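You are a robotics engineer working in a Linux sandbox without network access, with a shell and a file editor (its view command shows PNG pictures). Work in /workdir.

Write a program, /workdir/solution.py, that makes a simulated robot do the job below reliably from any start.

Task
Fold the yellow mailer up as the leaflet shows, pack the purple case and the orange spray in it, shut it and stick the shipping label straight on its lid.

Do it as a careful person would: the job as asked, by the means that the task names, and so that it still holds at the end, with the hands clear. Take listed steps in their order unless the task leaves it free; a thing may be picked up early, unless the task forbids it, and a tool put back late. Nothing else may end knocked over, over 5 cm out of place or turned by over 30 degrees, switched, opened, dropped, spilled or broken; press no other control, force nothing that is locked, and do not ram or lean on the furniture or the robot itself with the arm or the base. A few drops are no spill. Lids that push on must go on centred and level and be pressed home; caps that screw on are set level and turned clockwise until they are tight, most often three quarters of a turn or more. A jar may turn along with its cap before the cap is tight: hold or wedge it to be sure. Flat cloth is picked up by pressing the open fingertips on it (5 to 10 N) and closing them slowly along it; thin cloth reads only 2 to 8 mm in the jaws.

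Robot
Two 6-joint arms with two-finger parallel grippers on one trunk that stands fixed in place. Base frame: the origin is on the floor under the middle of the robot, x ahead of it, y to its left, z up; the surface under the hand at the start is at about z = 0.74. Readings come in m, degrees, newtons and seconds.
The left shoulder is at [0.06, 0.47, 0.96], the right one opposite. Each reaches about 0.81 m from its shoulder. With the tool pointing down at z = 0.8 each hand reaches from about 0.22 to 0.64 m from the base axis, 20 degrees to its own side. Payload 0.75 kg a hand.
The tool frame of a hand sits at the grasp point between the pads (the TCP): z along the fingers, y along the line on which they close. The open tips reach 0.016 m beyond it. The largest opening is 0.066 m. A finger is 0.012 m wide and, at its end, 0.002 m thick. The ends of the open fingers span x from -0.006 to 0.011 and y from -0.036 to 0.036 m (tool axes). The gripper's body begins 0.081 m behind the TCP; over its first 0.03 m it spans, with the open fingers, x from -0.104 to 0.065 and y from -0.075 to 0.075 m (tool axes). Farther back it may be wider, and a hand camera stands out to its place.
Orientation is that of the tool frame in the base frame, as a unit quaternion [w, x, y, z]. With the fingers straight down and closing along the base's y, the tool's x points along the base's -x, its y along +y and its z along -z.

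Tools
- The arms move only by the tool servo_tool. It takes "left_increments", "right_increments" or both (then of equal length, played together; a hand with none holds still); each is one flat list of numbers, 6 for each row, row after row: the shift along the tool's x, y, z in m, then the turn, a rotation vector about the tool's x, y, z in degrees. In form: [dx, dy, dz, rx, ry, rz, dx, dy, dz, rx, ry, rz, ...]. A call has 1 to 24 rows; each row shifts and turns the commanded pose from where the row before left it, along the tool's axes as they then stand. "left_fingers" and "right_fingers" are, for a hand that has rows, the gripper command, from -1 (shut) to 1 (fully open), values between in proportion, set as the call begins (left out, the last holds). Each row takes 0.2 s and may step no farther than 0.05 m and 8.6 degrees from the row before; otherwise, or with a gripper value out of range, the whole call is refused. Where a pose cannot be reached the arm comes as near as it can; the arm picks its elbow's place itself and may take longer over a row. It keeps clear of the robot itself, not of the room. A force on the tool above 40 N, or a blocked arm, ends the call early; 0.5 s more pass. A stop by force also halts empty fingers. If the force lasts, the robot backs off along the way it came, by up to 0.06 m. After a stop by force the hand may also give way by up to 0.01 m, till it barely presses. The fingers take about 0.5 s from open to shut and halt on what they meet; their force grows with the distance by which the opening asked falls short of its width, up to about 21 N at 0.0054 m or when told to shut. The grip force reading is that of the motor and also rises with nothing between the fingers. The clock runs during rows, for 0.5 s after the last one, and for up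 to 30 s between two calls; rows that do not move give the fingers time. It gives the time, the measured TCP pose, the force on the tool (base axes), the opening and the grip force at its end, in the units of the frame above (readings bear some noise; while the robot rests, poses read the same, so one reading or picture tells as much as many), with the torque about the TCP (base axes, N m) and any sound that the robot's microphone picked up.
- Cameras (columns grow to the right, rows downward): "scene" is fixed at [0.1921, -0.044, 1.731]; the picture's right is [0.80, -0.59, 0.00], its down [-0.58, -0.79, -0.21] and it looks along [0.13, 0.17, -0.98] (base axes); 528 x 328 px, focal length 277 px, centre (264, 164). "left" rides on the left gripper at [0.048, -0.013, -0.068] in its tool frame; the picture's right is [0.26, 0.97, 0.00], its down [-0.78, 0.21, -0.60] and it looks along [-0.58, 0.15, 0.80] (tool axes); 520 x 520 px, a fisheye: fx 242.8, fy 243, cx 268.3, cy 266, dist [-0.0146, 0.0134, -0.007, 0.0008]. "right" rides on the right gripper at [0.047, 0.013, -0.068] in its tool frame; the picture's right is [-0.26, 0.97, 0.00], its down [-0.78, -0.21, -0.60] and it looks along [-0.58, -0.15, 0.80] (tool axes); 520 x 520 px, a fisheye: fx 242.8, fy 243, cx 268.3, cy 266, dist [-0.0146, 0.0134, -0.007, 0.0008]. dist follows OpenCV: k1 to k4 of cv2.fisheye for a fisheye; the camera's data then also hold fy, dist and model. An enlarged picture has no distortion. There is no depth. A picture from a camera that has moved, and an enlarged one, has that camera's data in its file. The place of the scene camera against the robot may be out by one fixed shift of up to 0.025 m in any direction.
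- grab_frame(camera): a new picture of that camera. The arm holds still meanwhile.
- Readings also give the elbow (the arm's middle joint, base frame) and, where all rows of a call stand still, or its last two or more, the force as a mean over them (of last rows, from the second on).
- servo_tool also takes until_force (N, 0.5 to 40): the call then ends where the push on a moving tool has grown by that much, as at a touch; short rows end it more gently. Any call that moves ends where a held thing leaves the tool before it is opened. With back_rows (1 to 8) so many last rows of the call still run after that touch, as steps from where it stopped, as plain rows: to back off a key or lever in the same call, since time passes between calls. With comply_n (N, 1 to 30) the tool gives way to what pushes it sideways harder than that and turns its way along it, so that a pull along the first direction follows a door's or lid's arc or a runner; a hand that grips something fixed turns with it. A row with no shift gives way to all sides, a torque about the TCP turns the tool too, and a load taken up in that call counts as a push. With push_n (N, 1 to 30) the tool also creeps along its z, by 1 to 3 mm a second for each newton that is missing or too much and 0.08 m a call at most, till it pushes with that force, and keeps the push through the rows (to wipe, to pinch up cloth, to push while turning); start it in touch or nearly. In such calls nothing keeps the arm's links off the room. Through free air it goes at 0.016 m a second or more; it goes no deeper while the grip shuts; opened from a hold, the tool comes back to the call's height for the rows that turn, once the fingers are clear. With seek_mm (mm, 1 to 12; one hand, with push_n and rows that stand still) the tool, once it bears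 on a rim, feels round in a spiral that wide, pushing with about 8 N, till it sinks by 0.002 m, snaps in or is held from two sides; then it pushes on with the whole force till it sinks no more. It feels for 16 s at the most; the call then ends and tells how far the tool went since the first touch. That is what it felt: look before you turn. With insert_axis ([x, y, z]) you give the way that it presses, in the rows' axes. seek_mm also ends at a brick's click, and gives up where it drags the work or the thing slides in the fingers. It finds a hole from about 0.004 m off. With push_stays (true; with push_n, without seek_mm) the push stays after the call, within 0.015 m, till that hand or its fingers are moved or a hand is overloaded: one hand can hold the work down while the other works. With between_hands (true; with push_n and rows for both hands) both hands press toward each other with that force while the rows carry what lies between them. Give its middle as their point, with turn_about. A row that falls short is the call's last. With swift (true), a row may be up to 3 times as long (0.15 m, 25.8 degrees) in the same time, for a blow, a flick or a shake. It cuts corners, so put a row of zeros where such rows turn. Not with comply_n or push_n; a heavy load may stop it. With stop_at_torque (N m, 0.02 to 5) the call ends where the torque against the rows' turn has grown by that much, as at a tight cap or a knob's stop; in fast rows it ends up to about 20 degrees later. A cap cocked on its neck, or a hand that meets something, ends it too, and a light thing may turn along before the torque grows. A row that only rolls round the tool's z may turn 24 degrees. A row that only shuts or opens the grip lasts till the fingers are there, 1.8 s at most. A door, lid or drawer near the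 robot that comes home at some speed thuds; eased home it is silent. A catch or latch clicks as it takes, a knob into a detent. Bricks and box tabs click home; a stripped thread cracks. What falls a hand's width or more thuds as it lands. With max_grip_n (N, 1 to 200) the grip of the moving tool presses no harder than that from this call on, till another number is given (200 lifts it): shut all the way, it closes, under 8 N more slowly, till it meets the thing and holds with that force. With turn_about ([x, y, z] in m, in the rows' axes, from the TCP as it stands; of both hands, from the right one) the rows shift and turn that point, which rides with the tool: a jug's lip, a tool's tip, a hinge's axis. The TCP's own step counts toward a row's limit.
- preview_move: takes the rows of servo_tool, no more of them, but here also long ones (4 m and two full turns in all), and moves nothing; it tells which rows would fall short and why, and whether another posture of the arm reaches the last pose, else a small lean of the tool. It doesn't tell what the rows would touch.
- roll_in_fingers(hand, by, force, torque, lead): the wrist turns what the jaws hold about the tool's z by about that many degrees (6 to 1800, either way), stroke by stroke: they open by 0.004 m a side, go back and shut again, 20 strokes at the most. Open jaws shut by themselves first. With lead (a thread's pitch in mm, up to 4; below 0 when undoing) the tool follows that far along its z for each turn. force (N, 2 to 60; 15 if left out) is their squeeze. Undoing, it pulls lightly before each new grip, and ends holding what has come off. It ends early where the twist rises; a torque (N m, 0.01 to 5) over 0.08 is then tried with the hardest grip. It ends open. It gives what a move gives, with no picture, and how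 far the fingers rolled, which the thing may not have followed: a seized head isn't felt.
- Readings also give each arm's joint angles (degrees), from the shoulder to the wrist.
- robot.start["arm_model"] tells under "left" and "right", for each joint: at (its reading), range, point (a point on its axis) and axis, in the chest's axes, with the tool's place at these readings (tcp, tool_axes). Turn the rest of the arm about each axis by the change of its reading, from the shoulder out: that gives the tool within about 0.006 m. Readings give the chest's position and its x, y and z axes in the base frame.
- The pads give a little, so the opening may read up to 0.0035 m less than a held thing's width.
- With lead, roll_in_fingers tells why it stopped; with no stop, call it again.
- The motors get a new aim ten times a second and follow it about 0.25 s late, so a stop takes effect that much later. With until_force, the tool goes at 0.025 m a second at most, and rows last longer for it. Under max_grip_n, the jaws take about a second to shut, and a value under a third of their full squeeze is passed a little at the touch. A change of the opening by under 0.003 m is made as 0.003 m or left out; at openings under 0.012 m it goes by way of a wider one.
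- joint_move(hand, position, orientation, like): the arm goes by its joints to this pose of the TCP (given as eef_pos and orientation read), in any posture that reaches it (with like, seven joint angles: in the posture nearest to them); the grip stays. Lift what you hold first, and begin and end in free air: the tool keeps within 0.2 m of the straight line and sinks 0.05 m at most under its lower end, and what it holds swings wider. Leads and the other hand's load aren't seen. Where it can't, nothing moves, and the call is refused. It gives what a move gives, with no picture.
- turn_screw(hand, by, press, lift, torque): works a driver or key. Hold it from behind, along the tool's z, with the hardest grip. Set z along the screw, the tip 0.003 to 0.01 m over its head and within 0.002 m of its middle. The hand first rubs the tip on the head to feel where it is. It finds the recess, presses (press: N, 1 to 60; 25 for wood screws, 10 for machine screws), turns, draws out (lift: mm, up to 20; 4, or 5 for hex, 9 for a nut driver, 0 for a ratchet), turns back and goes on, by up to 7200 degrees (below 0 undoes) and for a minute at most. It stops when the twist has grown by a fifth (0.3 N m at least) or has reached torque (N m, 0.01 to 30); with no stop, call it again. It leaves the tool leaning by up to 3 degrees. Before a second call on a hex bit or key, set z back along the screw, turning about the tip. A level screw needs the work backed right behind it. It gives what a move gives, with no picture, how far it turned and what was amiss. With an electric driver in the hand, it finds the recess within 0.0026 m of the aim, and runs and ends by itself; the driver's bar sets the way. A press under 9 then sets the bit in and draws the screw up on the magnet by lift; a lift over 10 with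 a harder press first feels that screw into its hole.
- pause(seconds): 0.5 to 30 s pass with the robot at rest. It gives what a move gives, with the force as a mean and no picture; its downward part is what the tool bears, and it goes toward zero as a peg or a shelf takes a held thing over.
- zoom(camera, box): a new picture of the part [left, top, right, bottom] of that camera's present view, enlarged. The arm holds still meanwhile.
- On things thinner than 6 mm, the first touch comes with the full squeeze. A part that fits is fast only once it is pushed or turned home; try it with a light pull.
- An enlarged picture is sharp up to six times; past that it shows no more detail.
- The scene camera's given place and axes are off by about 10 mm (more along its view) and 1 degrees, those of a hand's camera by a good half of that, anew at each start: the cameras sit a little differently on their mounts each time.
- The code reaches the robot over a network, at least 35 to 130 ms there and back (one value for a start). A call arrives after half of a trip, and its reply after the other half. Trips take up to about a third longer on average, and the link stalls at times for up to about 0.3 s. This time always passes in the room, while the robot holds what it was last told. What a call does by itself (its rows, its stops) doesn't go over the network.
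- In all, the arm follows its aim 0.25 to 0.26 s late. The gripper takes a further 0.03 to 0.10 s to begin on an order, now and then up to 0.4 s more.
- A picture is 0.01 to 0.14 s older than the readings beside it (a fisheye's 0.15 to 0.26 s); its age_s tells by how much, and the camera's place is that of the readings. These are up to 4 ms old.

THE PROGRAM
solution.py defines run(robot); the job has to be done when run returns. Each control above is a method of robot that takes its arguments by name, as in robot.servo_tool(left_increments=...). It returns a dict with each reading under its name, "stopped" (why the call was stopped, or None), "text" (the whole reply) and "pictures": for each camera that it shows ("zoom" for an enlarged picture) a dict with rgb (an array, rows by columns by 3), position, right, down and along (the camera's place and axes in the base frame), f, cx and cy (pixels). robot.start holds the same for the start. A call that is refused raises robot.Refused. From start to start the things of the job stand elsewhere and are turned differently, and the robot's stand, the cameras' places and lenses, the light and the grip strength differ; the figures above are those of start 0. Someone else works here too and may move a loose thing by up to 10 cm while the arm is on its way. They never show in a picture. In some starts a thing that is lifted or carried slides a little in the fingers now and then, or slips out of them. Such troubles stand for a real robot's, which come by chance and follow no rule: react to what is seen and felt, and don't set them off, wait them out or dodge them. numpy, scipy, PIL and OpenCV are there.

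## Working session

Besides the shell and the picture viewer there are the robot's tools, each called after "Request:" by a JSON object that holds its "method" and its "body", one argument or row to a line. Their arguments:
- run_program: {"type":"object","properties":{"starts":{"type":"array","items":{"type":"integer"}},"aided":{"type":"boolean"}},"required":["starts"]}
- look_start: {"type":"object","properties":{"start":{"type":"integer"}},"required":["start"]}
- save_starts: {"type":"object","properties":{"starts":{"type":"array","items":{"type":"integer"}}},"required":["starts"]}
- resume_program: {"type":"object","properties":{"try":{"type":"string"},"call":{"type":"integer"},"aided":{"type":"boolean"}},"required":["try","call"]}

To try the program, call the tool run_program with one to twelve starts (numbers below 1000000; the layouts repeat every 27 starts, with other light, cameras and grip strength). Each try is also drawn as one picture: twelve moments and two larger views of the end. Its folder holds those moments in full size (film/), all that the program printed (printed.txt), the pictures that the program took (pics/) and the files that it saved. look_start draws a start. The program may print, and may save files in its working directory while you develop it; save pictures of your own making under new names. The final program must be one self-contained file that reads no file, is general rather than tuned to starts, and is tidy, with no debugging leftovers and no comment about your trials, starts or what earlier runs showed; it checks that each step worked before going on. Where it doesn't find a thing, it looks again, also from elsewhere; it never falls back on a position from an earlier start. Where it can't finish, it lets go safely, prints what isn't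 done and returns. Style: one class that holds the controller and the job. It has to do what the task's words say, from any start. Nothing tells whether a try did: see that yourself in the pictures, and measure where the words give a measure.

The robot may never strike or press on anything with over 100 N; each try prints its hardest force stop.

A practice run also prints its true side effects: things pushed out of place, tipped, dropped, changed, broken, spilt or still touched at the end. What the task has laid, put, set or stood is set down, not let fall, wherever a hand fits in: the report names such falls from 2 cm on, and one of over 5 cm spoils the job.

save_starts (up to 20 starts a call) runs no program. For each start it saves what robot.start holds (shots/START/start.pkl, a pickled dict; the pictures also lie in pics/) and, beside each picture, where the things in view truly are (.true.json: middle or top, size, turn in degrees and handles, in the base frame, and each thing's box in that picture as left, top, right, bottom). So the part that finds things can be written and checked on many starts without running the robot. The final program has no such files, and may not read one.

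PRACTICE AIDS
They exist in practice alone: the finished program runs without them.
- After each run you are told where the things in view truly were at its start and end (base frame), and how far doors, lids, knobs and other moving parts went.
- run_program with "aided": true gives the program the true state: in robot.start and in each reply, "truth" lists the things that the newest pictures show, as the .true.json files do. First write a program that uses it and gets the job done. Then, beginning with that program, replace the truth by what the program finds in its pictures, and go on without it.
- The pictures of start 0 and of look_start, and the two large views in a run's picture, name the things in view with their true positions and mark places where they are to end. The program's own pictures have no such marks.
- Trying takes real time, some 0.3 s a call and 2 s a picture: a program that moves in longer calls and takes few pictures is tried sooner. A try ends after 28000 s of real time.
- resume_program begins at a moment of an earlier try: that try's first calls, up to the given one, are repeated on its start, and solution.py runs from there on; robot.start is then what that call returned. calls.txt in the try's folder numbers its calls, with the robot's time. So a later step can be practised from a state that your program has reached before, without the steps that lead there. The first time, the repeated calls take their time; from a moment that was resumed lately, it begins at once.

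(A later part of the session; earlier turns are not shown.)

View /workdir/tmp/a.png

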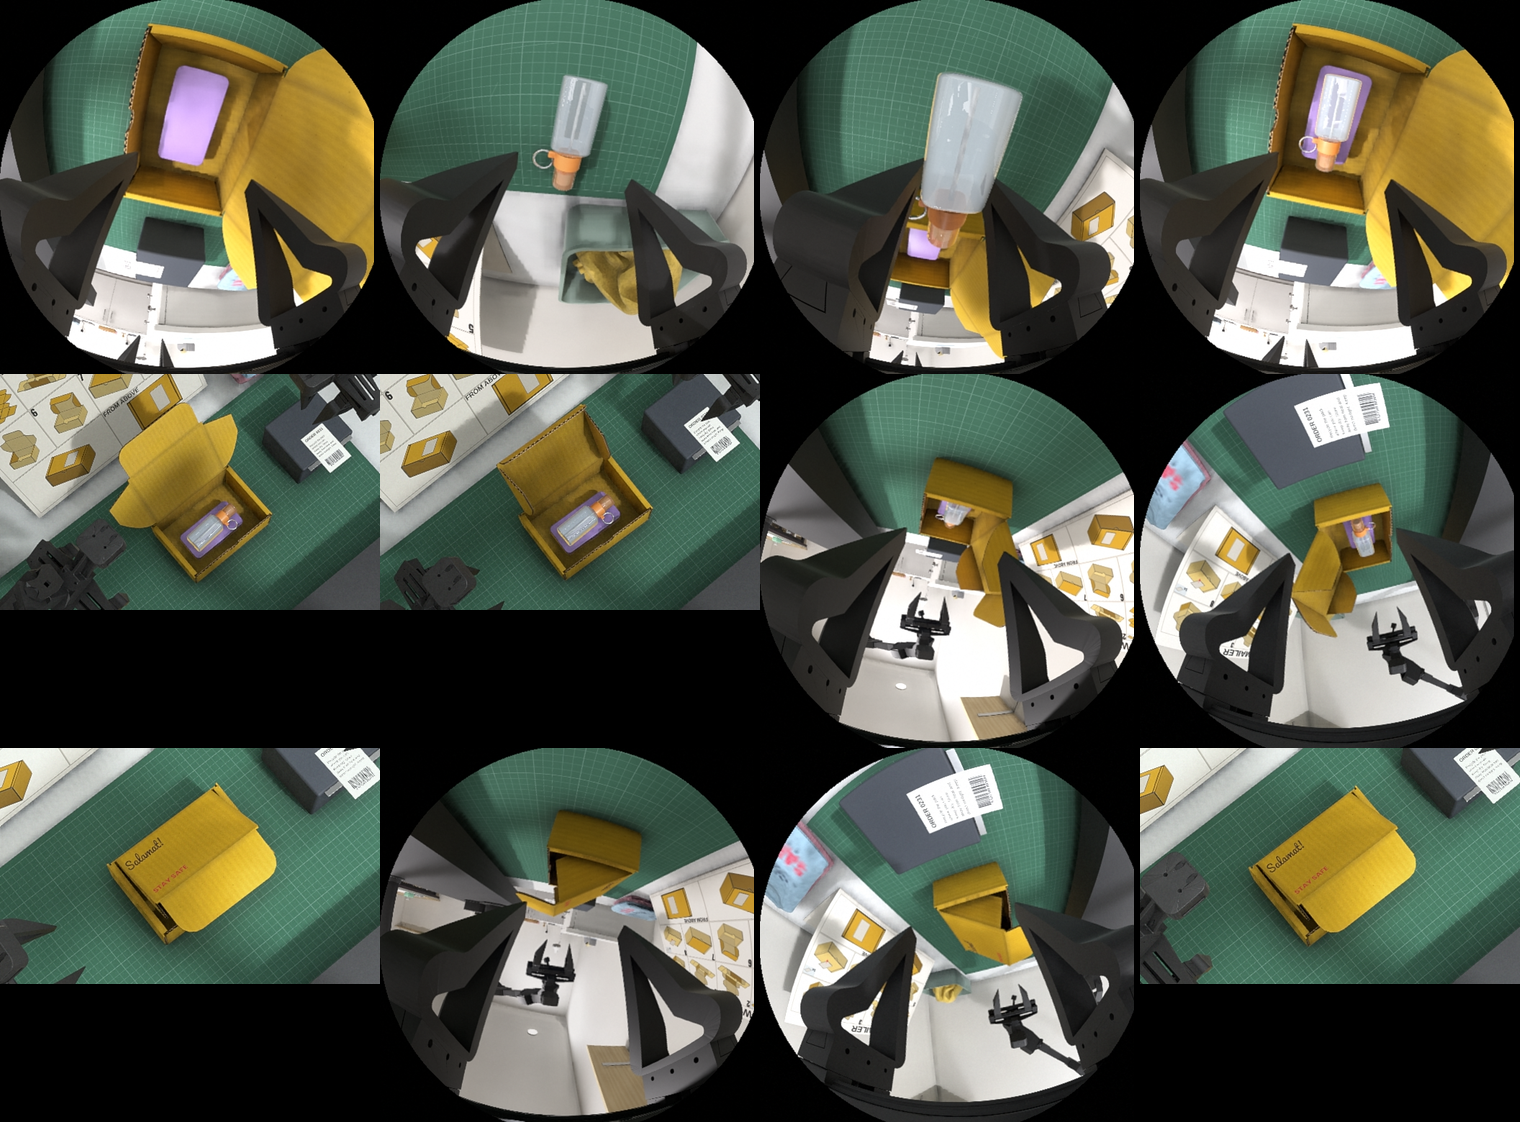

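View /workdir/tmp/b.png

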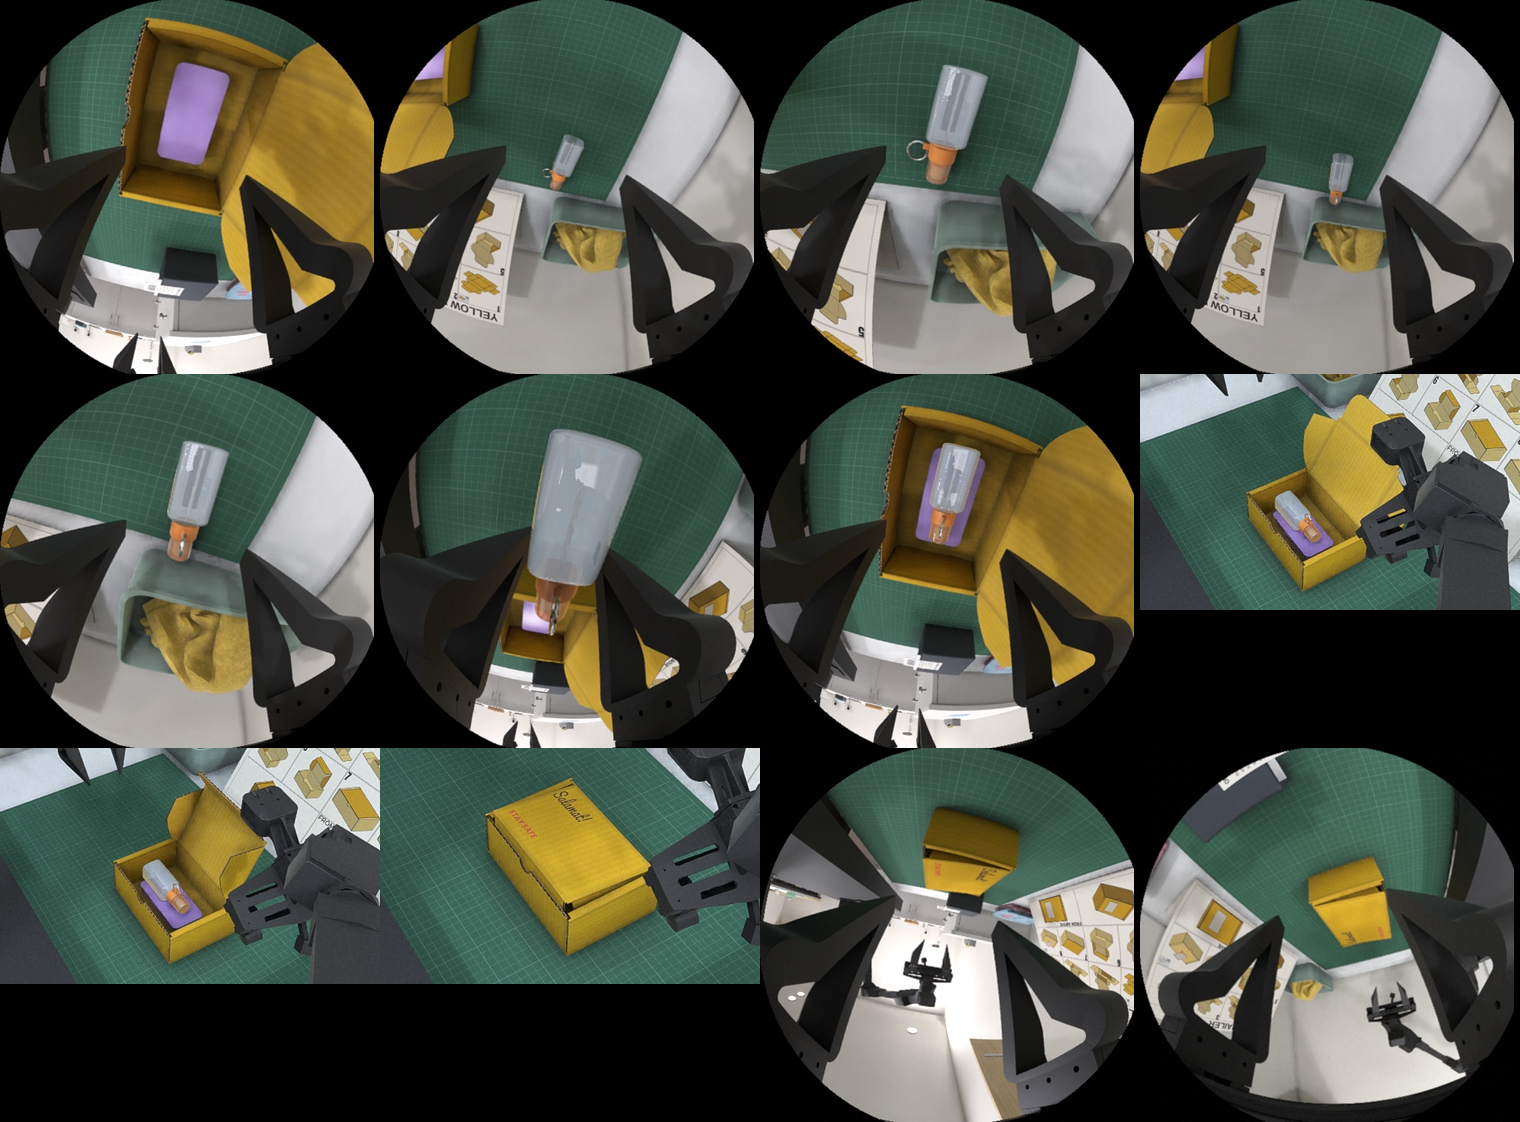

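```bash
cd /workdir && head -3 runs/109_start5427/calls.txt | cut -c1-400; grep -n "" runs/109_start5427/calls.txt | sed -n 418,436p | cut -c1-300; echo; grep -n "" runs/109_start5421/calls.txt | sed -n 530,570p | cut -c1-260
```

```text
1 0.8 s joint_move
2 2.2 s servo_tool
3 3.2 s pause
418:418 771.4 s zoom
419:419 771.5 s grab_frame
420:420 771.6 s grab_frame
421:421 774.1 s servo_tool
422:422 775.9 s servo_tool
423:423 778.2 s servo_tool
424:424 780.5 s servo_tool
425:425 782.3 s servo_tool
426:426 783.3 s servo_tool
427:427 788.6 s servo_tool
428:428 795.2 s pause
429:429 797.8 s servo_tool
430:430 798.8 s servo_tool
431:431 800.1 s servo_tool
432:432 803.5 s servo_tool
433:433 803.6 s zoom
434:434 803.7 s grab_frame
435:435 803.8 s grab_frame
436:436 806.9 s servo_tool

530:530 1039.0 s zoom
531:531 1039.1 s grab_frame
532:532 1039.3 s grab_frame
533:533 1042.4 s servo_tool
534:534 1044.2 s servo_tool
535:535 1046.7 s servo_tool
536:536 1050.9 s servo_tool
537:537 1053.6 s servo_tool
538:538 1057.2 s servo_tool
539:539 1060.7 s servo_tool
540:540 1062.5 s servo_tool
541:541 1064.2 s servo_tool
542:542 1066.2 s servo_tool
543:543 1068.4 s servo_tool
544:544 1069.2 s joint_move
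545:545 1070.0 s joint_move
546:546 1071.4 s servo_tool
547:547 1072.4 s servo_tool
548:548 1074.6 s servo_tool
549:549 1078.2 s pause
550:550 1080.7 s servo_tool
551:551 1083.1 s servo_tool
552:552 1083.3 s zoom
553:553 1083.4 s grab_frame
554:554 1083.6 s grab_frame
555:555 1088.1 s servo_tool
556:556 1089.0 s servo_tool
557:557 1094.2 s servo_tool
558:558 1095.3 s servo_tool
559:559 1097.3 s servo_tool
560:560 1099.4 s servo_tool
561:561 1100.6 s servo_tool
562:562 1100.7 s zoom
563:563 1100.9 s grab_frame
564:564 1101.0 s grab_frame
565:565 1118.7 s servo_tool
566:566 1118.9 s zoom
567:567 1119.0 s grab_frame
568:568 1119.2 s grab_frame
569:569 1121.4 s servo_tool
570:570 1123.3 s servo_tool
```

```bash
cd /workdir && cat src/1_head.py src/2_arm.py
```

```text
"""Fold the yellow mailer, pack the purple case and the orange spray, shut it and label it.

Lengths are in millimetres and angles in degrees. The mailer's frame has its origin on the mat
under the middle of the mailer's floor, x toward the lid and y to the left. A pose is the point
between the fingertips together with the tool's axes.
"""
import re
from contextlib import suppress
from itertools import groupby, product

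import cv2
import numpy as np
from scipy.ndimage import map_coordinates
from scipy.optimize import brentq
from scipy.spatial import cKDTree
from scipy.spatial.transform import Rotation

LEFT, RIGHT, SCENE = 1, -1, 0
HANDS = (LEFT, RIGHT)
NAME = {LEFT: "left", RIGHT: "right", SCENE: "scene"}

MAT = 748.0          # height of the packing mat
FEEDER = 823.0       # height of the label on its feeder
FOLDED_IN = 79.0     # a wing that is seen beyond this angle has stayed folded in
PEEL_TURN = 2.0      # by how much peeling turns the label in the fingers
FORK = 46.0          # the opening at which one fingertip bears on the lid and one on the tuck flap
CURL = 50, 55, 45    # the folds to which a side flap springs back once it has been bent over
TIP = 17.0           # from the TCP to the fingertips
WRIST = 199.7        # from the wrist to the TCP
PINCH = np.array([-30, -8, 0])   # where the label is pinched, from its middle
LOWEST = np.array([-173, -102, 28, -173, 6, -170])
HIGHEST = np.array([173, 68, 154, 173, 124, 170])
LEVEL = np.array([[0, 0, 1], [0, 1, 0], [-1, 0, 0.0]])

# A joint trails its command by: friction, friction that grows with the load, an offset, sag under
# the load and a drifting rest. First guesses for each joint, and how far they may be out.
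TRAIL = np.array([[.18, 0, 0, 0, 0], [1.05, .08, -1.12, -.16, 0], [.49, .03, -.31, -.03, 0],
                  [.19, .16, 0, -.47, 0], [.26, 0, 0, -.3, 0], [.28, 0, 0, 0, 0]])
TRAIL_SPREAD = np.array([[.05, 0, .03, 0, .1], [.15, .03, .15, .04, .1], [.1, .06, .12, .1, .1],
                         [.08, .1, .08, .2, .1], [.08, .1, .08, .2, .1], [.1, 0, .08, 0, .1]])
TRAIL_NOISE = np.array([.13, .15, .18, .4, .2, .4])

# Varied poses from which each hand looks at the mat: x, y, height, heading, dip and roll.
SURVEY = {LEFT: [(290, 270, 190, -120, 30, -100), (430, 280, 140, -140, 30, -70), (420, 140, 170, 90, 70, -70),
                 (270, 210, 200, -30, 50, 30), (280, 150, 130, -10, 50, 20), (440, 130, 130, 80, 80, -30),
                 (460, 350, 200, -90, 30, 80), (450, 240, 150, -50, 30, 100)],
          RIGHT: [(320, 10, 200, -10, 80, 0), (280, 10, 210, 10, 50, -90), (350, -20, 190, 150, 80, -60),
                  (450, -100, 170, 130, 30, 0), (330, -20, 210, 150, 40, 90), (540, -20, 140, 60, 40, -90),
                  (320, -10, 130, 70, 30, 10), (310, -130, 210, 90, 30, 80)]}

# From where an item is looked for, one after the other: camera, place in the mailer's frame and heading.
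LOOKOUTS = [(LEFT, (40, 260, 190), 0), (SCENE, (60, 200, 0), 0), (LEFT, (120, 330, 190), -20),
            (LEFT, (-60, 330, 190), 0), (LEFT, (-20, 110, 220), -90), (LEFT, (-20, -40, 220), -70)]


def sin(angle):
    return np.sin(np.radians(angle))


def cos(angle):
    return np.cos(np.radians(angle))


def bearing(y, x):
    return np.degrees(np.arctan2(y, x))


def wrap(angle, period=360):
    return (angle + period / 2) % period - period / 2


def blend(x, knots, *tables):
    """The value at x of each table that is given at the knots."""
    return [np.interp(x, knots, table) for table in tables]


def rx(angle):
    c, s = cos(angle), sin(angle)
    return np.array([[1, 0, 0], [0, c, -s], [0, s, c]])


def ry(angle):
    c, s = cos(angle), sin(angle)
    return np.array([[c, 0, s], [0, 1, 0], [-s, 0, c]])


def rz(angle):
    c, s = cos(angle), sin(angle)
    return np.array([[c, -s, 0], [s, c, 0], [0, 0, 1]])


def turn(vector):
    return Rotation.from_rotvec(np.radians(vector)).as_matrix()


def turn_of(matrix):
    return np.degrees(Rotation.from_matrix(matrix).as_rotvec())


def aim(heading, dip, roll=0):
    """Tool axes with the fingers toward a heading and dipped; unrolled, the jaws are level."""
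    return rz(heading) @ ry(dip) @ rx(roll) @ LEVEL


def upright(heading, to_x=0, to_y=0):
    """Tool axes with the fingers down, leaning by some degrees toward x and y."""
    return turn([to_y, -to_x, 0]) @ aim(heading, 90)


def along(fingers, jaws):
    """Tool axes from the direction of the fingers and the line on which they close."""
    z = np.asarray(fingers, float) / np.linalg.norm(fingers)
    x = np.cross(jaws, z)
    x /= np.linalg.norm(x)
    return np.c_[x, np.cross(z, x), z]


def cut_blank():
    """Panels of the blank: parent, a point on the crease, the crease's axis and the outline."""
    def mirrored(half):
        return np.array(half + [(x, -y) for x, y in half[::-1]], float)

    front = [(-111.4, .1), (-112.8, 5.2), (-116.7, 9.2), (-122.1, 10.8), (-122.2, 85.3), (-59, 85.3)]
    tuck = [(237, 72.7), (271.9, 72.7), (280.3, 71), (287.5, 66.2), (292.2, 59.1), (293.9, 50.7)]
    ear = np.array([(62.1, 85), (119.9, 85), (118.1, 115.2), (103.8, 140), (66, 140), (62.1, 135.6)])
    wing = np.array([(124.8, 77), (125.9, 85.9), (129.8, 94.6), (136.4, 103.7), (146.7, 113.7),
                     (160.9, 124), (173, 131.1), (211.3, 131.2), (230.6, 77)])
    outer = mirrored([(88, 60.7), (152.3, 60.7)])[:, ::-1]
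    top = mirrored([(151, 56.4), (158, 56.2)])[:, ::-1]
    inner = mirrored([(158, 56.2), (219.3, 53.4), (219.3, 43.5), (222.2, 40.5), (222.2, 21.5),
                      (219.3, 18.5)])[:, ::-1]
    panels = {"floor": (None, (0, 0, 0), (0, 0, 0), mirrored([(-59, 88), (59, 88)])),
              "front": ("floor", (-59, 0, 0), (0, 1, 0), mirrored(front)),
              "back": ("floor", (59, 0, 0), (0, -1, 0), mirrored([(59, 85.3), (122.9, 85.3)])),
              "lid": ("back", (122, 0, 0), (0, -1, 0), mirrored([(122, 77.8), (237.7, 77.8)])),
              "tuck": ("lid", (237, 0, 0), (0, -1, 0), mirrored(tuck))}
    for side in HANDS:
        for name, parent, y, outline in (
                ("front ear", "front", 85, ear * [-1, 1]), ("back ear", "back", 85, ear),
                ("wing", "lid", 77, wing), ("outer", "floor", 88, outer),
                ("top", (side, "outer"), 151, top), ("inner", (side, "top"), 158, inner)):
            panels[side, name] = (parent, (0, side * y, 0), (side, 0, 0), outline * [1, side])
    return panels


def trace_edges(panels):
    """Points along both faces' edges: where, the edge's direction and the panel's number."""
    points, tangents, owners, strips = [], [], [], []
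    for number, (*_, outline) in enumerate(panels.values()):
        rims = []
        for a, b in zip(outline, np.roll(outline, -1, 0)):
            count = int(np.linalg.norm(b - a) / 3) + 1
            rim = len(points) + 2 * np.arange(count)
            for share in (np.arange(count) + .5) / count:
                points += [(*(a + (b - a) * share), face) for face in (1.5, -1.5)]
            tangents += [(*(b - a) / np.linalg.norm(b - a), 0)] * 2 * count
            owners += [number] * 2 * count
            strips.append(np.r_[rim, rim[::-1] + 1])
            rims.append(rim)
        strips += [np.concatenate(rims), np.concatenate(rims) + 1]
    return np.array(points), np.array(tangents), np.array(owners), strips


PANELS = cut_blank()
CREASES = list(PANELS)[1:]
POINTS, TANGENTS, OWNERS, STRIPS = trace_edges(PANELS)

# What is estimated from the pictures: the mailer's place (x, y, turn), the angle of each crease,
# each arm's errors (joint zeros, camera mount, base) and the scene camera's error.
PLACE = np.arange(3)
FOLD = {name: 3 + number for number, name in enumerate(CREASES)}
RIG = {LEFT: np.arange(19, 37), RIGHT: np.arange(37, 55), SCENE: np.arange(55, 61)}
ARM_SPREAD = [2] * 6 + [6] * 3 + [.7] * 3 + [4] * 3 + [.7] * 3
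SPREAD = np.array([100, 100, 5] + [.2] * len(CREASES) + ARM_SPREAD * 2 + [20] * 3 + [1.2] * 3)
COARSE, FINE = (24, 16, 16, 10, 10, 6, 4), (2.5, 1.5, 1, .8, .8)   # how far an edge may be off, pass by pass


class MailerJob:
    """The controller of both arms, what it sees, and the steps of the job."""

    def __init__(self, robot):
        self.robot = robot
        self.reading = dict(robot.start)
        self.clicks = 0
        self.overview = self.blank = self.mat_end = None
        self.locked = set()   # the side walls that have clicked home
        self.rest = {}        # for a hand that carries something: the pose in which to let go of it
        self.belief = np.zeros(len(SPREAD))
        self.doubt = np.diag(SPREAD ** 2.0)
        self.views = []
        self.command = {side: self.joints(side) for side in HANDS}
        self.anchored = dict.fromkeys(HANDS, False)
        self.goal = dict(self.command)
        self.jaws = {side: self.opening(side) for side in HANDS}
        self.busy = LEFT                          # the hand that moved last
        self.way = {side: [] for side in HANDS}   # openings and joints since a hand last set out through free air
        self.slack = {side: np.zeros(6) for side in HANDS}
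        self.trail = {side: TRAIL.copy() for side in HANDS}
        self.trail_doubt = {side: np.array([np.diag(s ** 2) for s in TRAIL_SPREAD]) for side in HANDS}

    # ------------------------------------------------------------------ kinematics

    @staticmethod
    def links(side, q):
        """Shoulder, elbow and wrist, the six joint axes and the tool's axes at these joints."""
        shoulder = np.array([60, side * 470, 960.0])
        upper = rz(q[0]) @ ry(q[1])
        fore = upper @ ry(q[2] - 90)
        rolled = fore @ rx(q[3])
        axes = rolled @ ry(q[4]) @ rx(q[5]) @ LEVEL
        elbow = shoulder + upper @ [60, 0, 300]
        hinges = np.array([[0, 0, 1], upper[:, 1], upper[:, 1], fore[:, 0], rolled[:, 1], axes[:, 2]])
        return shoulder, elbow, elbow + 300 * fore[:, 0], hinges, axes

    def forward(self, side, q):
        """TCP and tool axes as the robot reckons them."""
        _, _, wrist, _, axes = self.links(side, q)
        return wrist + WRIST * axes[:, 2], axes

    @staticmethod
    def inverse(side, tcp, axes):
        """Joints for a TCP as the robot reckons it, the wrist always bent the same way."""
        x, y, z = tcp - WRIST * axes[:, 2] - [60, side * 470, 960]
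        upper, crook = np.hypot(60, 300), bearing(60, 300)
        span = min(np.linalg.norm([x, y, z]), upper + 299.99)
        lift = np.degrees(np.arccos((upper ** 2 + span ** 2 - 300 ** 2) / (2 * upper * span)))
        bend = np.degrees(np.arccos((span ** 2 - upper ** 2 - 300 ** 2) / (2 * upper * 300)))
        waist, shoulder, elbow = bearing(y, x), bearing(np.hypot(x, y), z) - lift - crook, bend + crook
        m = (rz(waist) @ ry(shoulder + elbow - 90)).T @ axes @ LEVEL.T
        return np.array([waist, shoulder, elbow, bearing(m[1, 0], -m[2, 0]),
                         bearing(np.hypot(m[1, 0], m[2, 0]), m[0, 0]), bearing(m[0, 1], m[0, 2])])

    def joints(self, side):
        """The arm's present joints, taken from the finely resolved pose reading."""
        w, x, y, z = self.reading[NAME[side] + "_orientation"]
        tcp = 1000 * np.array(self.reading[NAME[side] + "_eef_pos"])
        return self.inverse(side, tcp, Rotation.from_quat([x, y, z, w]).as_matrix())

    def true_pose(self, side, q, errors=None):
        """Where the fingertips truly are at these joint readings."""
        errors = self.belief[RIG[side]] if errors is None else errors
        shoulder, _, wrist, _, axes = self.links(side, q + errors[:6])
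        base = turn(errors[15:])
        return shoulder + errors[12:15] + base @ (wrist + (WRIST + TIP) * axes[:, 2] - shoulder), base @ axes

    def joints_for(self, side, tip, axes, roll=0.0):
        """Joint readings for a true pose, the last one counted on from near `roll`.

        Where the arm would have to stretch, stoop or fold too far, the hand leans about its fingertips.
        """
        def leaned(angle):
            tool = turn(angle * hinge / np.linalg.norm(hinge)) @ axes
            return self.inverse(side, tip - TIP * tool[:, 2], tool) - errors[:6]

        def excess(q):
            return max(q[1] - HIGHEST[1], LOWEST[2] - q[2], q[2] - HIGHEST[2]) + .01

        errors = self.belief[RIG[side]]
        shoulder, base = np.array([60, side * 470, 960]), turn(errors[15:])
        tip, axes = shoulder + base.T @ (tip - errors[12:15] - shoulder), base.T @ axes
        hinge = np.cross(shoulder + [0, 0, 150] - tip, axes[:, 2])
        q = leaned(0)
        most = 20 if q[2] < 90 else -20
        if excess(q) > 0 > excess(leaned(most)):
            q = leaned(brentq(lambda angle: excess(leaned(angle)), 0, most))
        q[5] = roll + wrap(q[5] - roll)
        if (q < LOWEST)[:5].any() or (q > HIGHEST)[:5].any():
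            raise RuntimeError(f"the {NAME[side]} arm cannot take that posture")
        return q

    def pose(self, side):
        return self.true_pose(side, self.joints(side))

    def aimed(self, side):
        return self.true_pose(side, self.goal[side])

    def lag(self, side):
        """How far something keeps the fingertips from their goal."""
        return np.linalg.norm(self.pose(side)[0] - self.aimed(side)[0])

    def opening(self, side):
        return 1000 * self.reading[NAME[side] + "_opening"]

    def holds_card(self, side):
        return 1 < self.opening(side) < 6

    def holds_wall(self, side):
        return self.jaws[side] == 0 and 5 < self.opening(side) < 13

    # ------------------------------------------------------------------ soft joints

    def trail_terms(self, side, q):
        """For each joint, the terms of which its trail is made up."""
        shoulder, elbow, wrist, hinges, axes = self.links(side, q)
        pivots = np.array([shoulder, shoulder, elbow, wrist, wrist, wrist])
        load = -np.array([0, 6.5, 3.6, 0, 0, 0])
        for mass, centre, carried in ((.8, shoulder + .68 * (elbow - shoulder), 2),
                                      (.73, elbow + .62 * (wrist - elbow), 3),
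                                      (.95, wrist + axes @ [-13, 0, 105], 6)):
            torque = (hinges * np.cross(centre - pivots, [0, 0, -.00981 * mass])).sum(1)
            load[:carried] += torque[:carried]
        slack = self.slack[side]
        bearing_load = np.where([0, 1, 1, 0, 0, 0], load, abs(load))
        return np.c_[slack, slack * bearing_load, np.ones(6), load, np.ones(6)]

    def lead(self, side, q):
        """How far the command must lead for the joints to come to rest at q."""
        return (self.trail_terms(side, q) * self.trail[side]).sum(1)

    def learn_trail(self, side, travelled):
        """Refine the lead from where the arm came to rest in free air."""
        q = self.joints(side)
        kept = np.exp(-travelled / 25)
        fade = np.array([1, 1, 1, 1, kept])
        for joint, terms in enumerate(self.trail_terms(side, q)):
            weights, doubt = self.trail[side][joint], self.trail_doubt[side][joint]
            weights *= fade
            doubt *= np.outer(fade, fade)
            doubt[4, 4] += (1 - kept ** 2) * .15 ** 2 + .03 ** 2
            if abs(self.slack[side][joint]) == 1:
                gain = doubt @ terms / (terms @ doubt @ terms + TRAIL_NOISE[joint] ** 2)
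                weights += gain * np.clip(self.command[side][joint] - q[joint] - terms @ weights, -.8, .8)
                doubt -= np.outer(gain, terms @ doubt)

    # ------------------------------------------------------------------ motion

    def call(self, control, **arguments):
        try:
            reply = getattr(self.robot, control)(**arguments)
        except self.robot.Refused as refusal:
            raise RuntimeError(f"{control} was refused: {refusal}") from refusal
        self.reading.update(reply)
        self.clicks += sum(line.count("click") for line in reply["text"].splitlines() if "heard" in line)
        return reply

    def wait(self, seconds):
        self.call("pause", seconds=seconds)

    def anchor(self, side, presumed):
        """Command an arm to stay where it is, so that its commanded pose is known exactly.

        Close to other things the robot refuses that; a presumed command then serves until the next free move.
        """
        q, self.slack[side] = self.joints(side), np.zeros(6)
        self.command[side], self.anchored[side] = presumed, False
        tcp, axes = self.forward(side, q + self.lead(side, q))
        with suppress(RuntimeError):
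            self.call("joint_move", hand=NAME[side], position=(tcp / 1000).tolist(),
                      orientation=np.roll(Rotation.from_matrix(axes).as_quat(), 1).tolist(),
                      like=list(self.reading[NAME[side] + "_joint angles"]))
            self.command[side], self.anchored[side] = q + self.lead(side, q), True

    def row(self, side, start, end):
        """The servo row that leads from one set of joints to another."""
        (p, a), (r, b) = self.forward(side, start), self.forward(side, end)
        return np.r_[a.T @ (r - p) / 1000, turn_of(a.T @ b)]

    def batch(self, queue):
        """As many joint commands as go into one call: its increments, and the command that each row serves."""
        rows, origin, last = {side: [] for side in queue[0]}, [], self.command
        for number, commands in enumerate(queue):
            whole = np.array([self.row(side, last[side], q) for side, q in commands.items()])
            parts = 1 + int((np.linalg.norm(whole.reshape(-1, 2, 3), axis=2) / [.046, 8.2]).max())
            if len(origin) + parts > 24:
                break
            for side, q in commands.items():
                stations = np.linspace(last[side], q, parts + 1)
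                rows[side] += [self.row(side, a, b) for a, b in zip(stations, stations[1:])]
            origin, last = origin + [number] * parts, commands
        return {NAME[side] + "_increments": np.round(part, 8).ravel().tolist() for side, part in rows.items()}, origin

    def send(self, queue, openings):
        """Play joint commands as servo rows, going on where only the grip's watch ends a call."""
        self.jaws.update(openings)
        fingers = {NAME[side] + "_fingers": width / 33 - 1 for side, width in openings.items()}
        restarts = 0
        while queue:
            trailing = {side: self.joints(side) - self.command[side] for side in HANDS}
            increments, origin = self.batch(queue)
            reply = self.call("servo_tool", **increments, **fingers)
            stop, row = reply["stopped"], re.search(r"row (\d+)", reply["stopped"] or "")
            done = origin[min(int(row[1]), len(origin)) - 1] if row else origin[-1] + 1
            self.command.update(queue[done - 1] if done else {})
            queue = queue[done:]
            if stop or "out of reach" in reply["text"]:
                queue = [{**self.command, **commands} for commands in queue]
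                for side in HANDS:
                    self.anchor(side, self.command[side] + trailing[side])
                restarts += 1
                if not stop or "left the tool" not in stop or restarts > 3:
                    self.goal = {side: self.joints(side) for side in HANDS}
                    raise RuntimeError(stop or "a pose was out of reach")

    def play(self, tracks, opening=None, free=False):
        """Run the arms along joint tracks, each command leading by what the joint trails.

        A move that ends in free air is eased out, so that no joint swings past its goal and sticks there.
        """
        start, queue = dict(self.goal), []
        openings = {} if opening is None else dict.fromkeys(tracks, opening)
        for side, track in tracks.items():
            way = [(openings.get(side, self.jaws[side]), q) for q in [start[side]] + track]
            self.way[side], self.busy = way if free else self.way[side] + way, side
            if free:
                before = ([start[side]] + track)[-2]
                track[-1:] = [before + (track[-1] - before) * share for share in (.55, .85, 1)]
        for number in range(max(map(len, tracks.values()))):
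            queue.append({})
            for side, track in tracks.items():
                before = np.clip(self.goal[side], LOWEST, HIGHEST)
                self.goal[side] = track[min(number, len(track) - 1)]
                q = np.clip(self.goal[side], LOWEST, HIGHEST)
                self.slack[side] = np.clip(self.slack[side] + (q - before) / .15, -1, 1)
                queue[-1][side] = q + self.lead(side, q)
        self.send(queue, openings)
        for side in tracks if free else ():
            if self.anchored[side]:
                self.learn_trail(side, abs(self.goal[side] - start[side]).max())
            else:
                self.anchor(side, self.command[side])

    def line(self, side, poses, step, swivel=6):
        """Joint track along straight lines through the poses."""
        (tip, axes), track = self.aimed(side), [self.goal[side]]
        for end, end_axes in poses:
            swing = turn_of(axes.T @ end_axes)
            count = int(max(np.linalg.norm(end - tip) / step, np.linalg.norm(swing) / swivel) - 1e-6) + 1
            for share in np.arange(1, count + 1) / count:
                track.append(self.joints_for(side, tip + (end - tip) * share, axes @ turn(swing * share), track[-1][5]))
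            tip, axes = end, end_axes
        if abs(np.diff(track, axis=0)).max() > 45:
            raise RuntimeError(f"the {NAME[side]} wrist cannot follow that line")
        return track[1:]

    def move(self, side, *poses, opening=None, step=25, swivel=6, free=False):
        """Straight moves of one hand; `free` says that it ends without load."""
        self.play({side: self.line(side, poses, step, swivel)}, opening, free)

    def move_both(self, left, right, step=25, swivel=6, free=False):
        self.play({side: self.line(side, poses, step, swivel) for side, poses in zip(HANDS, (left, right))}, free=free)

    def travel(self, side, pose, opening=None, roll=0.0):
        """A move by the joints through free air, for changes of posture."""
        start, end = np.clip(self.goal[side], LOWEST, HIGHEST), self.joints_for(side, *pose, roll)
        way = np.linspace(start, np.clip(end, LOWEST, HIGHEST), 11)
        rows = np.array([self.row(side, a, b) for a, b in zip(way, way[1:])])
        count = 1 + int(max(10 * np.linalg.norm(rows[:, :3], axis=1).max() / .03,
                            10 * np.linalg.norm(rows[:, 3:], axis=1).max() / 7.5, abs(end - start).max() / 10))
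        self.play({side: list(np.linspace(start, end, count + 1)[1:])}, opening, free=True)
        self.way[side] = []

    def grip(self, side, opening):
        self.send([{side: self.command[side]}], {side: opening})

    def retrace(self, side):
        """Take a hand back along the way it came, with the jaws as they were."""
        gaps = [abs(np.clip(q, LOWEST, HIGHEST) - self.joints(side)).max() for _, q in self.way[side]]
        for opening, stretch in groupby(self.way[side][np.argmin(gaps or [0])::-1], key=lambda entry: entry[0]):
            self.grip(side, opening)
            self.play({side: [q for _, q in stretch]})

    def back_off(self, side, distance, rise=0):
        """Withdraw along the fingers, then upward."""
        tip, axes = self.aimed(side)
        tip = tip - distance * axes[:, 2]
        self.move(side, (tip, axes), (tip + [0, 0, rise], axes), free=True)
        self.way[side] = []
```

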